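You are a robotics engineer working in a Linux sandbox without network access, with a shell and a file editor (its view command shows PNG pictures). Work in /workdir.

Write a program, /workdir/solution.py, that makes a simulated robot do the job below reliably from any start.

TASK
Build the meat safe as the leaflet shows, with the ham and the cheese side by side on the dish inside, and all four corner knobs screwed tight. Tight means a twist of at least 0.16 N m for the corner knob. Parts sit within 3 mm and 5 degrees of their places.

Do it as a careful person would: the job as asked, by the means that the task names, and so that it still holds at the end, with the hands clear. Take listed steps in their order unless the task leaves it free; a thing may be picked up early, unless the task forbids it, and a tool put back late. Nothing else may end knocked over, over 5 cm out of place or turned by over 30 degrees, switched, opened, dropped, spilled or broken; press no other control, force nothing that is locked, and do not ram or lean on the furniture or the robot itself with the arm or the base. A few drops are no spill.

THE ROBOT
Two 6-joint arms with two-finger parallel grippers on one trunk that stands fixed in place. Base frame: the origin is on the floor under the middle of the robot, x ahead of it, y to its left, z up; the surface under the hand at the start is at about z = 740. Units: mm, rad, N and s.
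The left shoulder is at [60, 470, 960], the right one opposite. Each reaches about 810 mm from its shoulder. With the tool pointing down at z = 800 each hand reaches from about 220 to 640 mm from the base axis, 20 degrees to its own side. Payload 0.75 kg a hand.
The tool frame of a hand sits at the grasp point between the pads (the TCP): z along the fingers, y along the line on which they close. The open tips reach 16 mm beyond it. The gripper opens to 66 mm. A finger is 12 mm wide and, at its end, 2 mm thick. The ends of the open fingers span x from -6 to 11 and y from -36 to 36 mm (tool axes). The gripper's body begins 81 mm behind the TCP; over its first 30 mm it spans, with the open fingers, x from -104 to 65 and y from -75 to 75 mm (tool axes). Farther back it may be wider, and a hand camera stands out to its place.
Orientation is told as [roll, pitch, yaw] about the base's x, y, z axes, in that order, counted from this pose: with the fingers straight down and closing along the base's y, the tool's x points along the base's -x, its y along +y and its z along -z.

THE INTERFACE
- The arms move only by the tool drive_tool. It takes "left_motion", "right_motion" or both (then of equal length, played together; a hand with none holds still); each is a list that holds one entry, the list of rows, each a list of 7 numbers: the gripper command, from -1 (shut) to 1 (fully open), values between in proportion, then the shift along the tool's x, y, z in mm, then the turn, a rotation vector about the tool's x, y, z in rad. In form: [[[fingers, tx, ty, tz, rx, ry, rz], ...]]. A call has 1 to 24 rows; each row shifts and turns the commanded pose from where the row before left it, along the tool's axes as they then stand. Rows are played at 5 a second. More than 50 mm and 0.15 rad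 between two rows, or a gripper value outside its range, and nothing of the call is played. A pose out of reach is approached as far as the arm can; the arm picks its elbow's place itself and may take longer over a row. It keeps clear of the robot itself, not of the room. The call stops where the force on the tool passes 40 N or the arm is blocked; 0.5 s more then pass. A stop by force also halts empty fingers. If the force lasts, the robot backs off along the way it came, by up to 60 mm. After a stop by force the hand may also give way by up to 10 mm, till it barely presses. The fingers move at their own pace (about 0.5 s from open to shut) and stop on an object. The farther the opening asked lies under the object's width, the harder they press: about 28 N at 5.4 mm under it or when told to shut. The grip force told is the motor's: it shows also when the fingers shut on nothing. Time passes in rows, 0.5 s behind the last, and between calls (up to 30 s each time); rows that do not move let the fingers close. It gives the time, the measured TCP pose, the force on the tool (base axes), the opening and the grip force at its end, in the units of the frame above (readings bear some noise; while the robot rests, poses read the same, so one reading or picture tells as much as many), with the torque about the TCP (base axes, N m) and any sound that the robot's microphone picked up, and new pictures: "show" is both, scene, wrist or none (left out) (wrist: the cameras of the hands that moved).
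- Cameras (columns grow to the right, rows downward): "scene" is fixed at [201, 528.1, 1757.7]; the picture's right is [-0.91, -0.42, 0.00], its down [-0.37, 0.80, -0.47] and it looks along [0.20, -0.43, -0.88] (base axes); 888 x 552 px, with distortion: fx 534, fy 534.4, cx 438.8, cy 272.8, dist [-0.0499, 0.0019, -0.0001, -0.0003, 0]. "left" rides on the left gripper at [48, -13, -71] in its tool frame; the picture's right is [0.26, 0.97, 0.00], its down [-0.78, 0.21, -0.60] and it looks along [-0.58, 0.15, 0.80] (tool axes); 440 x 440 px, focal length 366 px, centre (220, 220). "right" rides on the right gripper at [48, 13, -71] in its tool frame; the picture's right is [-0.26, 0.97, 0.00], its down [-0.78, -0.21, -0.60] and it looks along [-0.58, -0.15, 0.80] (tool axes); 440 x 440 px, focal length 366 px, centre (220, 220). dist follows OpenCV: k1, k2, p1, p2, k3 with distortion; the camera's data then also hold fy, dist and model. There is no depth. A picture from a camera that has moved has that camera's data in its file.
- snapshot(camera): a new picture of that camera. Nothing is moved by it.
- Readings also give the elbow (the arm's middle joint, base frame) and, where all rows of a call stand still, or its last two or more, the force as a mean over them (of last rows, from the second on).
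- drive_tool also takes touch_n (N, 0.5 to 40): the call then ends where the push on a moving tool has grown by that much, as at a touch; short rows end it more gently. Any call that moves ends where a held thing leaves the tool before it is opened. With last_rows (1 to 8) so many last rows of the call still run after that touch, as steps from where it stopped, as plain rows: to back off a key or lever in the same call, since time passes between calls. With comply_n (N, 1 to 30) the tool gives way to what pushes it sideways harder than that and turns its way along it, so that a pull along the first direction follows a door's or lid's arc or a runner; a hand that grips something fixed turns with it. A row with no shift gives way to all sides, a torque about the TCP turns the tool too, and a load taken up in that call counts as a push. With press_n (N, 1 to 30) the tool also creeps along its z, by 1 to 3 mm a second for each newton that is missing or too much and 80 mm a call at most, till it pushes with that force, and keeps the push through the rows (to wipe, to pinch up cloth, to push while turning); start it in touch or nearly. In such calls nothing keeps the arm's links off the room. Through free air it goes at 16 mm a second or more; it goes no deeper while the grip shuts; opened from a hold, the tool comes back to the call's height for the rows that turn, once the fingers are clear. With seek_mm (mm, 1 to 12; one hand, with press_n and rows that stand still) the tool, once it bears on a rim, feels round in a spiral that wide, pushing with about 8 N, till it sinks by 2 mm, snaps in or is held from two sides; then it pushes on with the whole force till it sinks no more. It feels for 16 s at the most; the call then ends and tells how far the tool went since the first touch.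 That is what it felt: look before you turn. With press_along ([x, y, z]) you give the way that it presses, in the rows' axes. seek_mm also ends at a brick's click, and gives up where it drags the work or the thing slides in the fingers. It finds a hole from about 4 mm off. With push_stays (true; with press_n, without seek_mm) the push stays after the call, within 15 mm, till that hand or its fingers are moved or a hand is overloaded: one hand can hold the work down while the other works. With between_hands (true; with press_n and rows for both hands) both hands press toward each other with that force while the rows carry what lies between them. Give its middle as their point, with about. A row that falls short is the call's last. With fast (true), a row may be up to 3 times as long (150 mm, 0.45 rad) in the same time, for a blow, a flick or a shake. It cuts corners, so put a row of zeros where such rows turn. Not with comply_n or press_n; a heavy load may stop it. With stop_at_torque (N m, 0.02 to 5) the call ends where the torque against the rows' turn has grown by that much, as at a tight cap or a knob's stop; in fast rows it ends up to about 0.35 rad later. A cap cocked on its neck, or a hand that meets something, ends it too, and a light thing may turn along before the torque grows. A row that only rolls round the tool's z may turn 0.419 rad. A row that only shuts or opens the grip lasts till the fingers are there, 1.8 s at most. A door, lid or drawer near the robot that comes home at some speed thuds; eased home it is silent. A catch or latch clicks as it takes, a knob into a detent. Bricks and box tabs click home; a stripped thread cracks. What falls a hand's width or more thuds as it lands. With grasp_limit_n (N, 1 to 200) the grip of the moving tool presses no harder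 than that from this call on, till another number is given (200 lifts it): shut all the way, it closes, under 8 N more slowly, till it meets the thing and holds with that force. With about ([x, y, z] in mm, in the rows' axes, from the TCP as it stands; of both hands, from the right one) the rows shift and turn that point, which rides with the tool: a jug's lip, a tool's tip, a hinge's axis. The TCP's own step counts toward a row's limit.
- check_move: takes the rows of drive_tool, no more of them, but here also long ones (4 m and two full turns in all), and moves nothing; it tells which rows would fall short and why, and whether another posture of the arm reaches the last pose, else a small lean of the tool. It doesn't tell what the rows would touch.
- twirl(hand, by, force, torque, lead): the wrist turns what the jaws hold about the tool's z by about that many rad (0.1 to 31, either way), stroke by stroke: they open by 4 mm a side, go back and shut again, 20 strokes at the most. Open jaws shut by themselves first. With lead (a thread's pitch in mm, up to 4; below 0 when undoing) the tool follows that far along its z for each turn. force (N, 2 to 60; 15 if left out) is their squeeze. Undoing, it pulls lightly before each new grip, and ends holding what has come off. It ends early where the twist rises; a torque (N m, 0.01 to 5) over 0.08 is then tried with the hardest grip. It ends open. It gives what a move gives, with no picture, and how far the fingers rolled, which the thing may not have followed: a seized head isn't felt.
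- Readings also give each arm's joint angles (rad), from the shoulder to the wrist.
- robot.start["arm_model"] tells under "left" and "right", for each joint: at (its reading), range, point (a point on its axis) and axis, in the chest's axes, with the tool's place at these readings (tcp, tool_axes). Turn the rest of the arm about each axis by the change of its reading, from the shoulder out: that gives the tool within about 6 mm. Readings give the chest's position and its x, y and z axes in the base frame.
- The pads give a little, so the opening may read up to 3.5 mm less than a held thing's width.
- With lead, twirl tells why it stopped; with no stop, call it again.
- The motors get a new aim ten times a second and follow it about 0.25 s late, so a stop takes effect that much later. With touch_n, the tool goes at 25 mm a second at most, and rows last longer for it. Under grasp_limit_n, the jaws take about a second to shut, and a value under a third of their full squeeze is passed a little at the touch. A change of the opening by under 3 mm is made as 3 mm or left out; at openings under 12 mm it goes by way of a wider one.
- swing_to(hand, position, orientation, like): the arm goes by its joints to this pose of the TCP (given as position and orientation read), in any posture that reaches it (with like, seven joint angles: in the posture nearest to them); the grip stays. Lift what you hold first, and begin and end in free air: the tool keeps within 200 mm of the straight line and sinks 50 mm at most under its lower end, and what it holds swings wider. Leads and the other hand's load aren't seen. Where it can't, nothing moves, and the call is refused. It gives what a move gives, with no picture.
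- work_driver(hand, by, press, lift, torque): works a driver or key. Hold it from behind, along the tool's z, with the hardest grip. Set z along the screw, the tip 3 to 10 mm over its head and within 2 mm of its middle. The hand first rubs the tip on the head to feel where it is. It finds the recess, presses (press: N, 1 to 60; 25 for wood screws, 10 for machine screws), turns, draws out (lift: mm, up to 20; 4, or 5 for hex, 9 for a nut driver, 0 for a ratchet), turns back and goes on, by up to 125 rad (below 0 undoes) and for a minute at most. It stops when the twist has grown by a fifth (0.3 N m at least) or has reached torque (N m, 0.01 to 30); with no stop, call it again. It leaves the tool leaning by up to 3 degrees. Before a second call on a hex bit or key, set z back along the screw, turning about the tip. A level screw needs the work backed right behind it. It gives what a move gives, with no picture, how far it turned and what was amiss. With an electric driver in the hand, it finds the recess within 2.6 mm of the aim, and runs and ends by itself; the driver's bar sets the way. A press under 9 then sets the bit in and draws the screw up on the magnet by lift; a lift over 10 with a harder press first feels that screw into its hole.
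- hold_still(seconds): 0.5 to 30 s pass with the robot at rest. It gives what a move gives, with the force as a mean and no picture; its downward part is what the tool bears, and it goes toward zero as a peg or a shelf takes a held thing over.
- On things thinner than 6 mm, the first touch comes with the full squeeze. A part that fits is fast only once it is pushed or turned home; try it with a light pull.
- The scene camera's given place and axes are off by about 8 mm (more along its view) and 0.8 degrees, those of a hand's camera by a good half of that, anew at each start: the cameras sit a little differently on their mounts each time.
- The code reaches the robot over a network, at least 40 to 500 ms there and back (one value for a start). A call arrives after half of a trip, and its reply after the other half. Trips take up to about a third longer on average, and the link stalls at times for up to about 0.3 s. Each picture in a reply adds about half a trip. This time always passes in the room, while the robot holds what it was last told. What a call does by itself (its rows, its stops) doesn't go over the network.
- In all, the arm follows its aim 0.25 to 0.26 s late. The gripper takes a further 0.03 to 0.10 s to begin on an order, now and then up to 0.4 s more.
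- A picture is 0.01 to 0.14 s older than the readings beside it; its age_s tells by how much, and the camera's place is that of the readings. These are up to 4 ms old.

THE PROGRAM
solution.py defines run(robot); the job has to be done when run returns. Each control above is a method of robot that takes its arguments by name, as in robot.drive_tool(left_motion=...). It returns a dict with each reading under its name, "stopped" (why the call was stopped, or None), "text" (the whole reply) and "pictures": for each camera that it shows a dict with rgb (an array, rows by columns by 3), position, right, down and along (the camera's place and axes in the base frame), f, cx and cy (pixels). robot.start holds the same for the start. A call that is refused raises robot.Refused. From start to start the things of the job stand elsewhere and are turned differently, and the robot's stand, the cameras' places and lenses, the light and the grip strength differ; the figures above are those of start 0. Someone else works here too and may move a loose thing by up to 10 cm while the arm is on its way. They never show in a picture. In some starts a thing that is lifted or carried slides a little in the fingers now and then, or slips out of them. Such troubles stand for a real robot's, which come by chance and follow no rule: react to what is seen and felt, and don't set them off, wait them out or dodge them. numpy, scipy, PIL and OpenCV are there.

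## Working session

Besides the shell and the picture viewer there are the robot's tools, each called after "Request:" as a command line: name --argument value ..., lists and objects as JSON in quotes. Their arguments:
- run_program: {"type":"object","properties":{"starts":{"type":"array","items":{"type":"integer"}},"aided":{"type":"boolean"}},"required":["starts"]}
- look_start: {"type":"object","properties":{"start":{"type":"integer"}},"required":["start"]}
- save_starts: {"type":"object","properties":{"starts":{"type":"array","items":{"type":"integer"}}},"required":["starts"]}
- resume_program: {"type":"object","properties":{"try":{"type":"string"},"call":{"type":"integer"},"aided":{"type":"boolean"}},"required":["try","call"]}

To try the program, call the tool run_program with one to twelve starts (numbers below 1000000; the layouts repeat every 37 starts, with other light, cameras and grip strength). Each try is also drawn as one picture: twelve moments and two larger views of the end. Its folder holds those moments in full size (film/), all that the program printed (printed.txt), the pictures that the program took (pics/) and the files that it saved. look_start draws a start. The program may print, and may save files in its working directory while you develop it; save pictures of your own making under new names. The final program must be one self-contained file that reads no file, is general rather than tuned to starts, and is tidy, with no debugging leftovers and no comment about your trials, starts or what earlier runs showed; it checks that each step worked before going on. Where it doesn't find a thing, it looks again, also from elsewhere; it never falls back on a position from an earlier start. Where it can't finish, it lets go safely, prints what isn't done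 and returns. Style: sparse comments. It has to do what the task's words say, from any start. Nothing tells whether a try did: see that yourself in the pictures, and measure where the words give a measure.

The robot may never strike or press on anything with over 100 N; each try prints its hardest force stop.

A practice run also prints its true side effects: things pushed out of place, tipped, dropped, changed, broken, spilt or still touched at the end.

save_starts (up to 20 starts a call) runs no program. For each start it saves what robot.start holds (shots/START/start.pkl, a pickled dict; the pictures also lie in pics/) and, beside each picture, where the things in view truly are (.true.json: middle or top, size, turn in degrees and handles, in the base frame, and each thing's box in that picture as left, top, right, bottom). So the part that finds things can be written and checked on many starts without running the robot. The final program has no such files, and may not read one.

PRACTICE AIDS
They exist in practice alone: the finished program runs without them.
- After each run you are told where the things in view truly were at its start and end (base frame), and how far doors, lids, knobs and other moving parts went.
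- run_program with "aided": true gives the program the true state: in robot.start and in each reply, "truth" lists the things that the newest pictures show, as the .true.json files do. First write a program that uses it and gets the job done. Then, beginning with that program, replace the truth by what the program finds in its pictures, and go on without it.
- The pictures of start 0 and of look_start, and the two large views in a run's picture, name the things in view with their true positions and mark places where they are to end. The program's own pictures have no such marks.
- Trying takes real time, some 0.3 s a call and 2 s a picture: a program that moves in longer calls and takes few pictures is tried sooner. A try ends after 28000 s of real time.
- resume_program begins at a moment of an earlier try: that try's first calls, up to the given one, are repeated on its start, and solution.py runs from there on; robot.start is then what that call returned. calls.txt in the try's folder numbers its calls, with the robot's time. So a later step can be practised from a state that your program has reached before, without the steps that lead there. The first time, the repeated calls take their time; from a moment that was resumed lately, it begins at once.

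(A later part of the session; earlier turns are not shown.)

```bash
cd /workdir && wc -l src/*.py && cat src/10_math.py src/20_arm.py
```

```text
   134 src/10_math.py
   200 src/20_arm.py
   322 src/30_vision.py
   188 src/40_parts.py
    59 src/50_calib.py
   145 src/60_rig.py
   164 src/70_survey.py
   175 src/75_plan.py
   382 src/80_handle.py
   174 src/85_job.py
    19 src/90_run.py
    77 src/dev.py
  2039 total
"""Builds the meat safe with both arms. Units: mm, rad, N; poses are 4x4 matrices."""
import collections
import itertools
from contextlib import suppress
from functools import partial

import cv2
import numpy as np
from scipy.optimize import least_squares
from scipy.spatial.transform import Rotation

inv = np.linalg.inv
norm = np.linalg.norm
rad = np.radians
TABLE = 740.0
DOWN = np.diag([-1.0, 1.0, -1.0])


class Failed(Exception):
    """A step could not be done."""


class Again(Failed):
    """A step went wrong in a way that another go may mend; lost is a thing that has to be looked for."""

    def __init__(self, what, lost=None):
        super().__init__(what)
        self.lost = lost


# ---------------------------------------------------------------- geometry

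def rot_x(a):
    c, s = np.cos(a), np.sin(a)
    return np.array([[1, 0, 0], [0, c, -s], [0, s, c]])


def rot_y(a):
    c, s = np.cos(a), np.sin(a)
    return np.array([[c, 0, s], [0, 1, 0], [-s, 0, c]])


def rot_z(a):
    c, s = np.cos(a), np.sin(a)
    return np.array([[c, -s, 0], [s, c, 0], [0, 0, 1]])


def pose(p=(0, 0, 0), R=None):
    T = np.eye(4)
    T[:3, 3] = p
    if R is not None:
        T[:3, :3] = R
    return T


def flat(x, y, z, yaw=0.0):
    return pose((x, y, z), rot_z(yaw))


def twist(v):
    return pose(v[:3], cv2.Rodrigues(np.array(v[3:6], float))[0])


def untwist(T):
    return np.r_[T[:3, 3], Rotation.from_matrix(T[:3, :3]).as_rotvec()]


def apply(T, points):
    return np.asarray(points, float) @ T[:3, :3].T + T[:3, 3]


def shifted(T, d):
    return pose(T[:3, 3] + d, T[:3, :3])


def raised(T, dz):
    return shifted(T, (0, 0, dz))


def blend(A, B, t):
    turn = untwist(inv(A) @ B)[3:]
    return pose(A[:3, 3] * (1 - t) + B[:3, 3] * t, A[:3, :3] @ cv2.Rodrigues(turn * t)[0])


def wrap(a, period=2 * np.pi):
    return (a + period / 2) % period - period / 2


def yaw_of(T):
    return np.arctan2(T[1, 0], T[0, 0])


def lean_of(T):
    return np.arccos(np.clip(T[2, 2], -1, 1))


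def hand(p, yaw=0.0, tilt=0.0, roll=0.0):
    """Tool pose: fingers down, then tipped by tilt toward the heading yaw."""
    return pose(p, rot_z(yaw) @ rot_y(-tilt) @ rot_x(roll) @ DOWN)


def boxes(*corners):
    """Boxes given by their low and high corners, each as a 3x5 array of axes, middle and half sizes."""
    return np.array([np.c_[np.eye(3), np.add(a, b) / 2, np.abs(np.subtract(b, a)) / 2] for a, b in corners]).reshape(-1, 3, 5)


def moved(T, B):
    out = np.concatenate([T[:3, :3] @ B[:, :, :4], B[:, :, 4:]], axis=2)
    out[:, :, 3] += T[:3, 3]
    return out


def gap(A, B, enough=60.0):
    """The least separation of any box of A from any of B; below zero where they overlap."""
    d = B[None, :, :, 3] - A[:, None, :, 3]
    rough = (np.abs(np.einsum("abi,bij->abj", d, B[:, :, :3])) - B[:, :, 4]).max(2) - norm(A[:, :, 4], axis=1)[:, None]
    i, j = np.nonzero(rough < enough)
    if not len(i):
        return enough
    a, b = A[i], B[j]
    u, v = a[:, :, :3].transpose(0, 2, 1), b[:, :, :3].transpose(0, 2, 1)
    axes = np.concatenate([u, v, np.cross(u[:, :, None], v[:, None]).reshape(-1, 9, 3) + 1e-9], axis=1)
    axes /= norm(axes, axis=2, keepdims=True)
    apart = np.abs(axes @ d[i, j][..., None]) - np.abs(axes @ a[:, :, :3]) @ a[:, :, 4:] - np.abs(axes @ b[:, :, :3]) @ b[:, :, 4:]
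    return min(enough, apart.max(1).min())


def hidden(points, eye, B):
    """Which points the boxes hide from the eye."""
    start = np.einsum("pbi,bij->pbj", points[:, None] - B[:, :, 3], B[:, :, :3])
    ray = np.einsum("bi,bij->bj", eye - B[:, :, 3], B[:, :, :3]) - start + 1e-9
    a, b = (0.35 - B[:, :, 4] - start) / ray, (B[:, :, 4] - 0.35 - start) / ray
    enter, leave = np.minimum(a, b).max(2), np.maximum(a, b).min(2)
    return ((enter < leave) & (leave > 0) & (enter < 1)).any(1)


# ---------------------------------------------------------------- arms

UPPER = np.array([59.55, 0.0, 300.0])
FOREARM = 300.0
TOOL = 199.8
OPEN = 66.0
LOW = np.array([-3.0, -1.7, 0.52, -2.9, 0.22, -2.99])
HIGH = np.array([3.0, 1.21, 3.0, 2.9, 2.14, 2.99])
SOFTNESS = np.array([0, 18, 33, 42, 40, 0]) * 1e-6
FINGER = boxes(((-7.5, 0, 16), (8.5, 4.5, 9)), ((-10.5, 0, 9), (10.5, 9, -3)), ((-15, 0, -3), (15, 15, -20)),
               ((-20, 0, -20), (20, 23, -40)), ((-25, 0, -40), (25, 31, -62)))
GRIPPER = boxes(((-22, -75, -60), (22, 75, -105)), ((35, -33, -62), (66, 33, -97)), ((-105, -25, -86), (-45, 25, -142)),
                ((-60, -34, -81), (50, 34, -135)), ((-34, -34, -135), (34, 34, -225)))
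LIMB = boxes(((-32, -32, -20), (32, 32, FOREARM + 20)))


def fingers(opening):
    one = moved(pose((0, opening / 2, 0)), FINGER)
    return np.concatenate([one, moved(pose(R=np.diag([1.0, -1.0, 1.0])), one)])


class Arm:
    """One arm: its calibrated kinematics, and motion that allows for sag and joint friction."""

    def __init__(self, rig, side):
        self.rig, self.side = rig, side
        model = rig.robot.start["arm_model"][side]
        self.shoulder = np.add(model["point"][1], (0, 0, round(rig.robot.start["chest position"][2])))
        self.sign = np.sign(model["axis"][0][2])
        self.read(rig.robot.start)
        picture = rig.robot.start["pictures"][side]
        self.nominal_mount = inv(self.forward(self.q)) @ camera_pose(picture)
        self.calibrate(np.zeros(17))
        self.bias = np.array([0, -8, 0, 0, 1, 0]) * 1e-3
        self.band = np.array([5, 11, 8.5, 3, 3, 5]) * 1e-3
        self.cmd = self.q + self.sag(self.q)
        self.synced = False
        self.opening = OPEN
        self.held = None
        self.reserved = boxes()

    def calibrate(self, v):
        """v: joint offsets (6), camera mount error (6), shift (3) and tilt (2) of the arm's foot."""
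        self.errors = v
        self.mount = self.nominal_mount @ twist(v[6:12])
        self.root = pose(self.shoulder) @ twist(np.r_[v[12:17], 0]) @ pose(-self.shoulder)
        self.unroot = inv(self.root)

    def links(self, q):
        A = rot_z(self.sign * q[0]) @ rot_y(q[1])
        B = A @ rot_y(q[2])
        R = B @ rot_z(self.sign * q[3]) @ rot_y(q[4]) @ rot_z(self.sign * q[5])
        elbow = self.shoulder + A @ UPPER
        wrist = elbow + B[:, 2] * FOREARM
        return pose(elbow, B), pose(wrist + R[:, 2] * TOOL, R)

    def forward(self, q):
        return self.links(q)[1]

    def body(self, q=None, opening=None, load=None):
        """Boxes round forearm, gripper and fingers, and round a load given in the tool's axes."""
        forearm, T = (self.root @ link for link in self.links((self.q if q is None else q) + self.errors[:6]))
        parts = [GRIPPER, fingers(self.width if opening is None else opening)] + ([] if load is None else [load])
        return np.concatenate([moved(forearm, LIMB), moved(T, np.concatenate(parts))])

    def inverse(self, T):
        w = T[:3, 3] - TOOL * T[:3, 2] - self.shoulder
        upper, kink = norm(UPPER), np.arctan2(UPPER[0], UPPER[2])
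        c = (w @ w - upper ** 2 - FOREARM ** 2) / (2 * upper * FOREARM)
        if abs(c) >= 1:
            return None
        bend, waist = np.arccos(c), np.arctan2(w[1], w[0])
        lift = np.arctan2(norm(w[:2]), w[2]) - np.arctan2(FOREARM * np.sin(bend), upper + FOREARM * c)
        M = (rot_z(waist) @ rot_y(lift + bend)).T @ T[:3, :3]
        return np.array([self.sign * waist, lift - kink, bend + kink, self.sign * np.arctan2(M[1, 2], M[0, 2]),
                         np.arccos(np.clip(M[2, 2], -1, 1)), self.sign * np.arctan2(M[2, 1], -M[2, 0])])

    def tool(self, q=None):
        """Where the TCP truly is at the readings q."""
        return self.root @ self.forward((self.q if q is None else q) + self.errors[:6])

    def heading(self, point):
        return np.arctan2(*(point - self.shoulder)[1::-1])

    def joints(self, T, margin=0.0):
        """The readings at which the TCP truly is at T, or None if out of reach."""
        q = self.inverse(self.unroot @ T)
        if q is None:
            return None
        q = q - self.errors[:6]
        room = margin * np.array([0, 0.2, 1, 1, 1, 0.7])
        return q if np.all(q > LOW + room) and np.all(q < HIGH - room) else None

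    def read(self, reply):
        side = self.side
        q = np.array(reply[side + "_joint angles"])[[0, 1, 3, 4, 5, 6]]
        told = pose(reply[side + "_position"], Rotation.from_euler("xyz", reply[side + "_orientation"]).as_matrix() @ DOWN)
        here = self.forward(q)
        weight = np.array([14, 14, 14, 2500, 2500, 2500])
        J = np.array([untwist(inv(here) @ self.forward(q + 1e-5 * e)) / 1e-5 * weight for e in np.eye(6)]).T
        self.q = q + np.linalg.solve(J.T @ J + 2500 ** 2 * np.eye(6), J.T @ (untwist(inv(here) @ told) * weight))
        self.width = reply[side + "_grip_width"]
        self.force = np.array(reply[side + "_wrist_force"])
        self.twist = reply[side + "_moment"][2]

    def jacobian(self, q):
        return np.array([self.forward(q + 1e-4 * e)[:3, 3] for e in np.eye(6)] - self.forward(q)[:3, 3]).T / 1e-4

    def sag(self, q):
        """How far the command has to lie beyond q to bear the arm's weight."""
        return self.bias + self.jacobian(q)[2] * SOFTNESS

    def lose_sync(self):
        self.cmd, self.synced = self.q + self.sag(self.q), False

    def sync(self):
        """In free air, makes the commanded pose known again."""
        if not self.synced:
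            with suppress(Again):
                self.swing(self.q)

    def swing(self, q):
        cmd = q + self.sag(q)
        T = self.forward(cmd)
        angles = Rotation.from_matrix(T[:3, :3] @ DOWN).as_euler("xyz")
        self.rig.call("swing_to", hand=self.side, position=T[:3, 3].tolist(), orientation=angles.tolist(),
                      like=np.insert(cmd, 2, 0).tolist())
        self.cmd, self.synced = cmd, True

    def drive(self, steps, **options):
        rows = [[2 * self.opening / OPEN - 1, *map(float, step)] for step in steps]
        for k in range(0, len(rows), 24):
            reply = self.rig.call("drive_tool", **{self.side + "_motion": [rows[k:k + 24]]}, **options)
            if reply["stopped"]:
                self.lose_sync()
                raise Again(f"{self.side} arm stopped: {reply['stopped']}")

    def play(self, cmds, rest=0):
        """Drives through the commanded joint angles cmds, one row each."""
        steps, T = [], self.forward(self.cmd)
        for cmd in cmds:
            goal = self.forward(cmd)
            step = untwist(inv(T) @ goal)
            parts = int(max(norm(step[:3]) / 49, norm(step[3:]) / 0.148)) + 1
            way = [blend(T, goal, k / parts) for k in range(parts + 1)]
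            steps += [untwist(inv(a) @ b) for a, b in zip(way, way[1:])]
            T, self.cmd = goal, cmd
        self.drive(steps + [[0] * 6] * rest)

    def roll(self, turn, rest=0):
        """Turns the tool about its own z, by the last joint alone."""
        count = int(abs(turn) / 0.41) + 1
        self.cmd = self.cmd + (0, 0, 0, 0, 0, self.sign * turn)
        self.drive([[0, 0, 0, 0, 0, turn / count]] * count + [[0] * 6] * rest)

    def line(self, q, goal, step):
        """Joint angles along the straight way from q to the pose goal; None if the way leaves the arm's reach."""
        start = self.tool(q)
        gap = untwist(inv(start) @ goal)
        count = int(max(norm(gap[:3]) / step, norm(gap[3:]) / min(0.13, step / 150))) + 1
        way = [self.joints(blend(start, goal, k / count), -0.04) for k in range(1, count + 1)]
        if any(w is None for w in way) or np.abs(np.diff([q] + way, axis=0)).max() > 0.4:
            return None
        return way

    def follow(self, way, rest=0, free=True):
        """Goes through the joint angles of way, leading each joint by its friction, which it learns in free air."""
        cmds, last = [], self.q
        lead = np.clip(self.cmd - self.q - self.sag(self.q), -self.band, self.band)
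        for q in way:
            lead = np.clip(lead + 4 * (q - last), -self.band, self.band)
            cmds.append(q + self.sag(q) + lead)
            last = q
        self.play(cmds, rest)
        if free and self.synced and last[2] > LOW[2] + 0.08 and norm(self.tool()[:3, 3] - self.tool(last)[:3, 3]) < 14:
            whole = np.clip(last - self.q, -0.02, 0.02) * (np.abs(lead) > 0.95 * self.band)
            miss = np.clip(whole, -0.007, 0.007)
            self.bias = self.bias + 0.2 * miss + 0.4 * (whole - miss)
            self.band = np.clip(self.band + 0.06 * miss * np.sign(lead), 0.001, 0.03)

    def move(self, *goals, step=25.0, rest=0, free=True):
        """Straight moves, step mm a row."""
        way = [self.q]
        for goal in goals:
            part = self.line(way[-1], goal, step)
            if part is None:
                raise Again(f"the {self.side} arm cannot reach {goal[:3, 3].round()}")
            way += part
        self.follow(way[1:], rest, free)

    def jaws(self, opening, force=200, rest=2):
        self.opening = float(np.clip(opening, 0, OPEN))
        self.drive([[0] * 6] * rest, grasp_limit_n=force)


def camera_pose(picture):
    u, _, vt = np.linalg.svd(np.array([picture["right"], picture["down"], picture["along"]], float).T)
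    return pose(picture["position"], u @ vt)
```

```bash
cd /workdir && cat src/75_plan.py
```

```text
# ---------------------------------------------------------------- choosing grasps

DETOUR_COST = 3.0
HOVER = 18.0
Plan = collections.namedtuple("Plan", "cost thing arm grasp seat second meeting", defaults=[None] * 6)


class Seat:
    """A place on a support, with a fit that begins depth above it. It follows the posts that guide the part, if any."""

    def __init__(self, support, place, depth=0.0, guides=()):
        self.support, self.place, self.depth, self.guides = support, place, depth, guides
        self.shallow = 0 < depth < 5
        self.height_limit = min(depth * 0.43, 2.4) if depth else 4.5

    def goal(self):
        T = self.support.T if self.support else np.eye(4)
        if self.guides:
            tops = apply(inv(T), [apply(post.T, (0, 0, POST_HEIGHT)) for post in self.guides])[:, :2]
            homes = CORNERS[norm(tops[:, None] - CORNERS, axis=2).argmin(1)]
            turn = np.angle(np.vdot((homes - homes.mean(0)) @ (1, 1j), (tops - tops.mean(0)) @ (1, 1j)))
            T = T @ flat(*tops.mean(0), 0, turn) @ flat(*-homes.mean(0), 0)
        return T @ self.place


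def behind(tool, distance=60.0):
    """The tool drawn back in the plane of its fingers, but never much less steeply than 60 degrees."""
    tilt = np.arctan2(tool[2, 0], -tool[2, 2])
    return tool @ pose(rot_y(np.clip(tilt, -0.55, 0.55) - tilt) @ (0, 0, -distance))


def strain(arm, shape, tool, rise, opening, obstacles):
    """How awkward it is to come to this grasp from behind and to raise it; infinite where it can't be done."""
    cost, postures = 0.0, []
    for T in (raised(tool, rise), tool, behind(tool)):
        postures.append(arm.joints(T, 0.06))
        if postures[-1] is None or np.abs(postures[-1] - postures[0]).max() > 1.1:
            return np.inf
    for q, width in zip(postures, (shape.width, opening, opening)):
        body = arm.body(q, width)
        room = gap(body[:6], obstacles, 25)
        tips = gap(body[6:], obstacles, 8) if room >= 5 else -np.inf
        if tips < -2:
            return np.inf
        limits = np.minimum(q - LOW, HIGH - q)[2:]
        cost = max(cost, (25 - room) / 15 + (8 - tips) / 10 + 10 * (tips < 0.3) + 2 * np.clip(0.45 - limits, 0, 1).sum())
    return cost


def hands_apart(shape, first, second):
    if norm(first[:3, 3] - second[:3, 3]) < 30 or first[:3, 2] @ second[:3, 2] > 0.8:
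        return False
    body = np.concatenate([GRIPPER, fingers(shape.opening)])
    return all(gap(moved(a, body), moved(b, body), 6) > 5
               for a, b in ((first, second), (behind(first), second), (first, behind(second))))


def meeting_place(shape, giver, first, taker, second, obstacles):
    """Where in mid-air a part can change hands, and at what cost."""
    best = np.inf, None
    for x, y, z, yaw in itertools.product((340, 400, 280), (0, 70, -70), (880, 950), ALL_ROUND):
        T, cost = flat(x, y, z, yaw), abs(y) / 200 + abs(x - 340) / 200 + (z - 880) / 200
        q = giver.joints(T @ first, 0.2) if cost < best[0] else None
        p = taker.joints(T @ second, 0.2) if q is not None else None
        if p is not None and gap(moved(T, shape.solid), obstacles) > ROOM:
            if gap(giver.body(q)[:1], taker.body(p)) > 30 and gap(giver.body(q), taker.body(p)[:1]) > 30:
                cost += sum(strain(arm, shape, T @ G, 0, shape.opening, obstacles) for arm, G in ((giver, first), (taker, second)))
                best = min(best, (cost, T), key=lambda b: b[0])
    return best


def best_plan(rig, thing, seats, limit=np.inf, handover=False):
    """The easiest way to bring the thing to one of the seats, by one hand or from hand to hand."""
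    shape, obstacles = thing.shape, rig.scenery(thing)
    best, picks, goals = Plan(limit), [], {seat: seat.goal() for seat in seats}
    options = [(arm, Grasp(0.0, inv(thing.grip))) for arm in rig.arms if arm.held is thing] or \
              [(arm, grasp) for grasp in shape.grasps for arm in rig.free_arms()]

    def placing(arm, grasp, seat):
        return strain(arm, shape, goals[seat] @ grasp.pose, seat.depth + HOVER, shape.width + 8, obstacles)

    for arm, grasp in options:
        cost = grasp.cost
        if cost < best.cost and arm.held is not thing:
            cost += strain(arm, shape, thing.T @ grasp.entry, shape.rise, shape.opening, obstacles)
        if cost < best.cost:
            picks.append((cost, arm, grasp))
            plans = [Plan(cost + placing(arm, grasp, seat), thing, arm, grasp, seat) for seat in seats]
            best = min([best] + plans, key=lambda p: p.cost)
    if not handover or not picks:
        return best
    spare = best.cost - DETOUR_COST - min(p[0] for p in picks)
    places = [(grasp.cost + placing(arm, grasp, seat), arm, grasp, seat) for grasp in shape.grasps if grasp.cost < spare
              for arm in rig.free_arms() if any(p[1] is not arm for p in picks) for seat in seats]
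    pairs = [Plan(a + b + DETOUR_COST, thing, giver, first, seat, second) for a, giver, first in picks
             for b, taker, second, seat in places if taker is not giver and a + b + DETOUR_COST < best.cost]
    pairs = (p for p in sorted(pairs, key=lambda p: p.cost) if p.cost < best.cost and hands_apart(shape, p.grasp.pose, p.second.pose))
    for pair in itertools.islice(pairs, 25):
        cost, T = meeting_place(shape, pair.arm, pair.grasp.pose, rig.other(pair.arm), pair.second.pose, obstacles)
        best = min(best, pair._replace(cost=pair.cost + cost / 2, meeting=T), key=lambda p: p.cost)
    return best


def choose(rig, things, seats, stopovers=(), handover=False):
    """The best plan for any of the things; it may end at a stopover from where the rest is easy."""
    best = Plan(np.inf)
    for thing in things:
        best = min(best, best_plan(rig, thing, seats, best.cost, handover), key=lambda p: p.cost)
    for stop, thing in itertools.product(stopovers, things):
        if best.cost > DETOUR_COST:
            first = best_plan(rig, thing, [stop], best.cost - DETOUR_COST)
            if first.arm:
                ghost = Thing(thing.name, thing.shape, stop.goal())
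                rig.world[rig.world.index(thing)] = ghost
                holders = [(arm, arm.held) for arm in rig.arms]
                first.arm.held = None
                rest = best_plan(rig, ghost, seats, best.cost - DETOUR_COST - first.cost)
                rig.world[rig.world.index(ghost)] = thing
                for arm, held in holders:
                    arm.held = held
                if rest.arm:
                    best = first._replace(cost=first.cost + rest.cost + DETOUR_COST)
    return best


def wrist_reach(height):
    """How far out the wrist can be at this height above the shoulder."""
    return np.where(height > 0, np.sqrt(np.maximum(598 ** 2 - height ** 2, 0)), 301 + np.sqrt(np.maximum(300 ** 2 - (52 - height) ** 2, 0)))


def pushes(arm, thing, others):
    """Pushes with a fingertip that make a far thing easier to take, best first: the touch, its outward normal and the poses gone through."""
    shape, options = thing.shape, []
    grasps = [g for g in shape.grasps if gap(moved(thing.T @ g.entry, GRIPPER), FURNITURE, 6) > 5]
    wrists, costs = np.array([apply(g.entry, (0, 0, -TOOL)) for g in grasps]), np.array([g.cost for g in grasps])
    inertia = (shape.tips[:, :2] ** 2).sum(1).mean()

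    def shortfall(T):
        w = apply(T, wrists) - arm.shoulder
        return (norm(w[:, :2], axis=1) - wrist_reach(w[:, 2]) + 3 * costs).min()

    for a, b in zip(shape.girth, np.roll(shape.girth, -1, 0)):
        length = norm(b - a)
        out = np.cross(b - a, UP) / length
        for t, slant in itertools.product(np.arange(min(9, length / 2), length - 6, 7) / length, (-0.4, 0, 0.4)):
            touch, force = a + t * (b - a), rot_z(slant) @ -out
            step, way = flat(*2 * force, 2 * np.cross(touch, force)[2] / inertia), [thing.T]
            while len(way) < 36 and norm((apply(way[-1], touch) - arm.shoulder)[:2]) < 765:
                if gap(moved(way[-1] @ step, shape.solid), others, 5) < 5:
                    break
                way.append(way[-1] @ step)
            gains = [shortfall(thing.T) - shortfall(T) - 0.15 * k for k, T in enumerate(way)]
            if max(gains) > 2:
                options.append((max(gains), touch, out, way[:np.argmax(gains) + 1]))
    return [option[1:] for option in sorted(options, key=lambda o: -o[0])]


def push_postures(arm, thing, touch, out, way, obstacles):
    """Joint angles for such a push with shut fingers, from a little before the touch; None if it can't be done."""
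    tips, out = np.array([apply(T, touch) for T in way]), thing.T[:3, :3] @ out
    ahead = arm.heading(tips[0])
    lead = np.sign(np.cross(out, rot_z(ahead)[:, 0])[2])
    for aside, tilt in itertools.product((0.4, 0.2, 0), np.arange(0.3, 0.95, 0.04)):
        T = hand(tips[0], ahead + lead * aside, tilt) @ pose((0, 0, -16))
        if arm.joints(T, 0.05) is None:
            continue
        while gap(moved(T, fingers(0)), solid([thing])) < -1.5:
            T = shifted(T, out)
        postures = [arm.joints(shifted(T, d), 0.05) for d in [far * out for far in (9, 6, 3)] + list(tips - tips[0])]
        if all(q is not None and gap(arm.body(q, 0), obstacles, 5) > 2 for q in postures):
            if gap(arm.body(postures[0], 0)[:6], solid([thing])) > 4 and arm.joints(behind(shifted(T, 9 * out), 40)) is not None:
                return postures
    return None
```

```bash
cd /workdir && cat src/80_handle.py
```

```text
# ---------------------------------------------------------------- taking and putting

def heights(thing, goal):
    """How high the corners of the thing's foot are above their places."""
    return (apply(thing.T, thing.shape.tips) - apply(goal, thing.shape.tips))[:, 2]


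def misfit(thing, goal):
    """How far the thing's foot is from its place: across, upward (mm) and by its turn (rad)."""
    off = untwist(inv(goal) @ thing.T)
    turn = lean_of(inv(goal) @ thing.T) if thing.shape.round else norm(off[3:])
    return norm(off[:2]), heights(thing, goal).max(), turn


class Hands(Bench):
    """Takes parts, passes them from hand to hand and sets them in place."""

    def reach(self, arm, T):
        q = arm.joints(T, -0.02)
        if q is None:
            raise Again(f"the {arm.side} arm cannot reach {T[:3, 3].round()}")
        return q

    def go(self, arm, T):
        """Brings the tool to T, with the idle hand out of its way."""
        other, q = self.other(arm), self.reach(arm, T)
        if not other.held and (gap(arm.body(q), other.body(), 110) < 110 or self.route(arm, q) is None):
            self.park(other)
        self.travel(arm, q)

    def creep(self, arm, T, step=4.0, free=True):
        """Comes to T in short closed-loop steps."""
        start = arm.tool()
        count = int(norm(untwist(inv(start) @ T) * (1, 1, 1, 100, 100, 100)) / step) + 1
        for k in range(1, count + 1):
            arm.follow([self.reach(arm, blend(start, T, k / count))], free=free)

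    def refind(self, thing, views):
        """Refines the place of a thing that stands free, if the newest view still shows it there."""
        before = thing.T
        share = fit(views[-1:], [resting([thing], 3, 0.04, height=0.7)], self.world, WIDE)[0]
        gone, thing.T = share < 0.42 and thing.shown >= 12, before
        note(f'   refind {thing.name} {[v.index for v in views]} share {share:.2f} of {thing.shown}', end=' ')
        if gone:
            raise Again(f"the {thing.name} is not where it was", thing)
        fit(views, [resting([thing], 3, 0.04, height=0.7)], self.world, WIDE)
        note('moved', deg(inv(before) @ thing.T))

    def study(self, views, thing, sigma, frame, starts, seat=None):
        """Fits the thing from several starts, together with its seat's support; gives the share of its edges found."""
        group = [t for t in self.group(seat.support) if t is not thing] if seat and seat.support else []
        riders = [t for t in group[1:] if t not in self.posts + [self.frame]]
        first, best = {t: t.T for t in [thing] + group}, (-1.0, None)
        for start in starts:
            for t in first:
                t.T = first[t]
            thing.T = frame @ twist(start) @ inv(frame) @ thing.T
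            freedoms = [Freedom([thing], sigma, frame)]
            if group:
                freedoms += [resting(group, 1.5, 0.01, height=0.1)]
                freedoms += [Freedom([post], (0.4, 0.4, 0.1, 0.003, 0.003, 0.015)) for post in seat.guides]
            share = fit(views, freedoms, self.world, WIDE, FAIR if seat else STEADY, riders)[0]
            if share > best[0] + 0.02:
                best = share, {t: t.T for t in first}
            if share > 0.82:
                break
        found, shown = sum(t.found for t in group), sum(t.shown for t in group)
        there = shown < 60 or found > 0.3 * shown
        for t, T in (best[1] if best[0] > 0.4 and there else first).items():
            t.T = T
        note(f'   study {thing.name} {[v.index for v in views]} share {best[0]:.2f} of {thing.shown} moved', deg(inv(frame) @ thing.T @ inv(first[thing]) @ frame), *[f'{t.name} {t.found}/{t.shown} {deg(inv(first[t]) @ t.T)[[0, 1, 5]]}' for t in group[:1] + list(seat.guides if seat else [])])
        if not there:
            raise Again(f"the {seat.support.name} is not where it was", seat.support)
        return best[0]

    def measure(self, arm, views, seat=None):
        """Finds how the held thing lies in the fingers, in which it may have slid and swung."""
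        thing = arm.held
        sigma = np.array([4, 1.2, 4, 0.025, 0.06, 0.025]) * np.repeat([1, thing.shape.wobble], 3) + np.repeat([0, thing.doubt], 3)
        slides = [(x, 0, z, 0, turn, 0) for x, z, turn in ((0, 0, 0), (0, 4, 0), (0, 0, 0.05), (0, 0, -0.05), (4, 0, 0), (-4, 0, 0),
                                                          (0, 8, 0), (0, -4, 0), (0, 0, 0.12), (0, 0, -0.12))]
        share = self.study(views, thing, sigma, arm.tool(), [s for s in slides if abs(s[4]) <= 2 * sigma[4]], seat)
        if share < 0.62 and len(views) > 1:
            swings = np.arange(-20, 21) * 0.035 * (thing.shape.wobble == 1)
            motions = scan(views, [thing], arm.tool() @ pose(R=rot_x(np.pi / 2)), 18, np.unique(swings), 3, 6)
            slides = [untwist(inv(arm.tool()) @ motion @ arm.tool()) for motion in [np.eye(4)] + motions]
            share = self.study(views, thing, sigma, arm.tool(), slides, seat)
        thing.grip = inv(arm.tool()) @ thing.T
        return share

    def take_hold(self, arm, thing, grasp):
        """Shuts the fingers on the thing, which squares itself to the pads as far as friction lets it."""
        shape = thing.shape
        arm.jaws(0, shape.force, rest=10 if shape.force < 8 else 6)
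        note(f'   shut {arm.width:.1f} miss', deg(inv(thing.T @ grasp.entry) @ arm.tool()))
        if not max(shape.width - 4.5, 1.2) < arm.width < shape.width + 3 + 70 * grasp.doubt:
            arm.jaws(shape.opening)
            arm.move(behind(arm.tool()), step=12)
            raise Again(f"the {thing.name} was not between the fingers", thing)
        off = untwist(inv(thing.T @ grasp.entry) @ arm.tool()) * (1, 0, 1, 0, 1, 0)
        thing.grip, thing.doubt, thing.on = inv(grasp.pose @ twist(off)), grasp.doubt, None
        arm.held = thing

    def pick(self, arm, thing, grasp):
        arm.opening = thing.shape.opening
        self.go(arm, behind(thing.T @ grasp.entry))
        views = []
        for back in (34, 13):
            views.append(self.look(arm))
            self.refind(thing, views)
            arm.move(behind(thing.T @ grasp.entry, back), step=8)
        self.refind(thing, views + [self.look(arm)])
        thing.origin = Seat(thing.on, inv(thing.on.T) @ thing.T if thing.on else thing.T, TENON * (thing in self.posts + self.panels))
        self.creep(arm, thing.T @ grasp.entry)
        self.take_hold(arm, thing, grasp)
        start = arm.tool()
        arm.move(raised(start, 16), step=4, free=False)
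        arm.move(raised(start, thing.shape.rise), step=8)
        self.measure(arm, [self.look(arm)])

    def nudge(self, thing):
        """Pushes a thing that lies out of reach with shut fingertips, so that it turns and comes nearer."""
        arm, others = self.nearest_arm(thing.T[:3, 3]), solid(t for t in self.world if t is not thing)
        plan = lambda push: push_postures(arm, thing, *push, self.scenery(thing))
        push = next(filter(plan, pushes(arm, thing, others)), None)
        if push is None:
            raise Failed(f"the {thing.name} is out of reach")
        arm.opening, before, postures = 0.0, thing.T, plan(push)
        self.go(arm, behind(arm.tool(postures[0]), 40))
        self.refind(thing, [self.look(arm)])
        push = *push[:2], [thing.T @ inv(before) @ T for T in push[2]]
        postures = plan(push) or postures
        note('NUDGE', push[0], push[1], show(thing.T), '->', show(push[2][-1]), 'tilt', np.arccos(-arm.tool(postures[0])[2, 2]))
        arm.move(arm.tool(postures[0]), step=8)
        for k in range(0, len(postures), 2):
            arm.follow(postures[k:k + 2], free=k == 0)
            note('   ', (arm.tool() - arm.tool(postures[k:k + 2][-1]))[:3, 3], arm.force)
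        thing.T = push[2][-1]
        arm.move(behind(arm.tool(), 40), step=8, free=False)
        self.locate(thing)

    def hand_over(self, plan):
        giver, taker, thing, second = plan.arm, self.other(plan.arm), plan.thing, plan.second.pose
        self.go(giver, plan.meeting @ inv(thing.grip))
        taker.opening = thing.shape.opening
        self.travel(taker, self.reach(taker, behind(thing.T @ second)))
        views = [self.look(taker), self.look(giver)]
        self.measure(giver, views)
        taker.move(behind(thing.T @ second, 30), step=10)
        self.measure(giver, views + [self.look(taker)])
        taker.move(behind(thing.T @ second, 12), step=6)
        self.creep(taker, thing.T @ second)
        self.take_hold(taker, thing, plan.second)
        giver.held = None
        giver.jaws(thing.shape.opening, rest=4)
        giver.move(behind(giver.tool()), step=8, free=False)
        self.measure(taker, [self.look(taker), self.look(giver)])

    def lower(self, arm, goal, height, free=False):
        """One step to height above goal; gives how far above that the held thing stays, and its worst miss across."""
        thing = arm.held
        arm.follow([self.reach(arm, raised(goal, height) @ inv(thing.grip))], free=free)
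        miss = apply(thing.T, thing.shape.tips) - apply(goal, thing.shape.tips)
        note(f'{height:.0f}:{miss[:, 2].mean() - height:+.1f}({norm(miss[:, :2], axis=1).max():.1f})', end=' ')
        return miss[:, 2].mean() - height, norm(miss[:, :2], axis=1).max()

    def line_up(self, arm, goal, depth):
        """Brings the held thing to just above its fit; False if something is in the way."""
        arm.move(raised(goal, max(depth + 9, heights(arm.held, goal).min())) @ inv(arm.held.grip), step=8)
        for _ in range(4):
            if self.lower(arm, goal, depth + 9, free=True)[0] > -3:
                break
        blocked = 0
        for step in range(9):
            short, across = self.lower(arm, goal, depth + max(4, 6 - step), free=not blocked)
            blocked = (blocked + 1) * (short > 2.5)
            if blocked == 3 or step and across < 0.75 + 0.1 * step:
                break
        return blocked < 3

    def enter(self, arm, seat, goal):
        """Starts the held thing into its fit. One that catches by an end swings in the fingers unfelt, so long fits get a look."""
        depth = seat.depth
        if not any(height + self.lower(arm, goal, height)[0] < depth - 2 for height in (depth - 3.5, depth - 4.5)):
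            return False
        if depth > 20:
            self.lower(arm, goal, depth - 8)
            self.measure(arm, [self.look(self.other(arm)), self.look(arm)], seat)
            note('   entered', heights(arm.held, goal) - depth, end=' ')
            return heights(arm.held, goal).max() < depth - 2.5
        return True

    def insert(self, arm, seat, goal):
        """Lowers the held thing into its fit; False where it comes to a stop short of its place."""
        if not self.line_up(arm, goal, seat.depth) or seat.depth and not self.enter(arm, seat, goal):
            note(arm.force)
            return False
        height = min(seat.depth - 3.5, heights(arm.held, goal).mean()) if seat.depth else 4
        while True:
            height = max(-2, height - np.clip(height / 4, 4, 12))
            short, across = self.lower(arm, goal, height)
            if short > 7 or across > 7 or height + short < 0.8 or height == -2:
                note(arm.force)
                return height + short < (2.8 if seat.depth else 4.5)

    def slide_in(self, arm, goal, depth):
        """For a shallow recess: dips a corner by the hand into it and draws that corner against the walls."""
        grip = inv(arm.held.grip)[:2, 3]
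        corner = np.where(np.abs(grip) > 12, np.sign(grip), self.rng.choice((-1, 1)))
        way = lambda far: goal @ pose((*far * corner, 0))
        if not self.line_up(arm, way(-2.2), depth):
            return False
        for far in np.arange(-2.2, 8.5, 1.3):
            self.lower(arm, way(far), 0)
            if (apply(inv(goal), arm.held.T[:3, 3])[:2] * corner).min() > 0.4:
                break
        note(arm.force)
        return True

    def let_go(self, arm):
        thing, arm.held = arm.held, None
        arm.jaws(thing.shape.width + 10, rest=4)
        start = arm.tool()
        arm.move(behind(start, 20), step=5, free=False)
        arm.move(behind(start), step=14)

    def sits(self, thing, seat, views):
        """Whether the views show the thing in its seat. A deep fit leaves it little play, so that is tried first."""
        believed, tight = thing.T, 0.0
        if seat.depth and not seat.shallow:
            thing.T = seat.goal()
            tight = self.study(views, thing, (0.7, 0.7, 0.3, 0.003, 0.003, 0.015), thing.T, [np.zeros(6)], seat)
            believed, thing.T = thing.T, believed
        share = self.study(views, thing, np.array([2, 2, 2, 0.025, 0.025, 0.03]) * np.repeat([1, thing.shape.wobble], 3), thing.T, [np.zeros(6)], seat)
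        if tight > max(share - 0.06, 0.4):
            thing.T, share = believed, tight
        across, up, turn = misfit(thing, seat.goal())
        note(f'   sits? across {across:.1f} up {up:.1f} turn {57 * turn:.1f}')
        return share > 0.4 and across < (4 if seat.depth else 2.6) and up < seat.height_limit and turn < rad(4)

    def lift(self, arm, height):
        """Raises the tool by height, or as far as the arm reaches."""
        goals = (raised(arm.tool(), z) for z in np.arange(height, 0, -4))
        for goal in itertools.islice((T for T in goals if arm.line(arm.q, T, 5)), 1):
            arm.move(goal, step=5, free=False)

    def put(self, arm, seat):
        """Sets the held thing into the seat while the other hand watches, and lets go once it is seen to sit."""
        thing, other, tips = arm.held, self.other(arm), arm.held.shape.tips
        hover = lambda: raised(seat.goal(), seat.depth + HOVER) @ inv(thing.grip)
        self.go(arm, hover())
        last = seat.goal() @ inv(thing.grip)
        arm.reserved = np.concatenate([arm.body(self.reach(arm, T), thing.shape.opening) for T in (last, behind(last))])
        watched, unsure = [], False
        for attempt in range(12):
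            if attempt % 4 == 0 or unsure:
                points = np.vstack([apply(thing.T, tips), apply(raised(seat.goal(), seat.depth + 1), tips)])
                watched = self.observe([other], points, 170 + 0.6 * np.ptp(points, axis=0).max(), 0.6, 2, watched[-1:])
            else:
                watched = [self.look(other)]
            unsure = self.measure(arm, watched + [self.look(arm)], seat) < 0.4 and thing.shown > 40
            search = rot_z(2.4 * attempt)[:, 0] * (attempt % 2) * min(0.25 * (attempt - 1), 1.6)
            note('   try', attempt, end=' ')
            if unsure:
                continue
            if seat.shallow:
                if self.slide_in(arm, seat.goal(), seat.depth):
                    break
            elif self.insert(arm, seat, shifted(seat.goal(), search)):
                down = self.sits(thing, seat, [self.look(other), self.look(arm)])
                thing.grip = inv(arm.tool()) @ thing.T
                if down:
                    break
            self.lift(arm, seat.depth + (STUD + 4 if thing in self.panels else 12) - heights(thing, seat.goal()).min())
        else:
            raise Again(f"the {thing.name} does not go in")
        self.let_go(arm)
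        arm.reserved, thing.on = boxes(), seat.support
        views = [self.look(arm), self.look(other)]
        if seat.shallow:
            views += self.observe(self.arms, apply(raised(thing.T, 18), tips), 260, 0.55, 2, views)
        return self.sits(thing, seat, views)

    def withdraw(self, arm):
        """Brings a hand back into free air after a trouble, with its load if it still has it."""
        arm.reserved = boxes()
        self.call("hold_still", seconds=0.5)
        if arm.held and arm.width < max(arm.held.shape.width - 5, 1.2):
            thing, arm.held = arm.held, None
            thing.T = flat(*thing.T[:2, 3], TABLE + thing.shape.foot, yaw_of(thing.T))
        arm.sync()
        for way in (raised(arm.tool(), 25), behind(arm.tool(), 40))[::1 if arm.held else -1]:
            if gap(arm.body(), self.obstacles(arm)) < 12 and arm.line(arm.q, way, 8):
                arm.move(way, step=8, free=False)
                break

    def locate(self, thing):
        """Searches for a thing that is not where it was, together with what it stands on or bears."""
        group = self.group(thing.on or thing)
        seen = group if group[0] is not self.base else [self.frame] if self.frame in group else [self.base]
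        turns, step = [0] if thing.shape.round else rad(np.arange(-60, 61, 6)), 4 if thing in self.knobs else 6
        centre = np.mean([t.T[:2, 3] for t in seen], axis=0)
        views = self.find(seen, centre, 130, rad(np.arange(-30, 31, 5)) if len(group) > 1 else turns, step, 340,
                          riders=[t for t in group if t not in seen])
        if thing not in seen + [self.base]:
            self.find([thing], thing.T[:2, 3], 25, turns, step, 250, views)
        note('   located', thing.name, show(thing.T))

    def clearings(self, thing):
        """Free places on the table on the way from the thing to the nearer shoulder."""
        ahead, others = self.nearest_arm(thing.T[:3, 3]).heading(thing.T[:3, 3]), solid(t for t in self.world if t is not thing)
        places = [flat(*thing.T[:2, 3] - far * rot_z(ahead + aside)[:2, 0], TABLE + thing.shape.foot, yaw)
                  for far in (50, 110, 170) for aside in (0, 0.7, -0.7) for yaw in ALL_ROUND[::2]]
        return [Seat(None, T) for T in places if T[0, 3] > self.base.T[0, 3] and gap(moved(T, thing.shape.solid), others) > 15]

    def recover(self, thing):
        for arm in self.arms:
            self.withdraw(arm)
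        if all(arm.held is not thing for arm in self.arms):
            self.locate(thing)

    def carry_out(self, plan):
        """Whether the thing has come to the plan's seat. After a grasp of doubtful outcome the rest is planned anew."""
        arm = plan.arm
        note('PLAN', plan.thing.name, plan.arm.side, round(plan.cost, 1), 'tilt', round(57 * np.arccos(-plan.grasp.pose[2, 2])), plan.grasp.pose[:3, 3], 'lean' * (not np.allclose(plan.grasp.pose, plan.grasp.pose if plan.grasp.entry is None else plan.grasp.entry)), 'handover' if plan.second else '', 'to', plan.seat.place[:3, 3], 'call', CALLS[0])
        if not arm.held:
            self.pick(arm, plan.thing, plan.grasp)
            if plan.grasp.doubt:
                return False
        if plan.second:
            self.hand_over(plan)
            arm = self.other(arm)
        return self.put(arm, plan.seat)

    def install(self, things, seats, stopovers=list, handover=False, make_room=None):
        """Brings one of the things to one of the seats, and tells which."""
        lost = None
        for _ in range(16):
            try:
                if lost:
                    self.recover(lost)
                thing, lost = things[0], None
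                held = any(arm.held is thing for arm in self.arms)
                plan = choose(self, things, seats, stopovers() + [thing.origin] * held, handover)
                if not plan.arm and thing.shape.girth is not None:
                    plan = choose(self, [thing], seats, self.clearings(thing))
                if not plan.arm and held:
                    plan = choose(self, [thing], [thing.origin], handover=handover)
                if plan.arm:
                    things = [plan.thing]
                    if self.carry_out(plan) and plan.seat in seats:
                        return plan.thing
                elif held or thing.on or thing.shape.girth is None:
                    raise Failed(f"the {thing.name} is out of reach")
                elif not (make_room and make_room()):
                    self.nudge(thing)
            except Again as trouble:
                note('TROUBLE', trouble)
                lost = trouble.lost or lost or things[0]
        raise Failed(f"the {things[0].name} is not in its place")

    def set_down(self, arm):
        """Lowers the held thing till it rests on whatever is below, and lets go."""
        row = [-1.0, *map(float, -10 * arm.tool()[2, :3]), 0, 0, 0]
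        self.call("drive_tool", **{arm.side + "_motion": [[row] * 24]}, touch_n=12)
        arm.lose_sync()
        self.let_go(arm)

    def clear(self):
        """Puts back what the hands still hold, and takes them out of the way."""
        for arm in self.arms:
            with suppress(Failed):
                self.withdraw(arm)
                if arm.held:
                    self.install([arm.held], [arm.held.origin], handover=True)
        for arm in self.arms:
            with suppress(Failed):
                if arm.held:
                    self.set_down(arm)
                self.park(arm)
```

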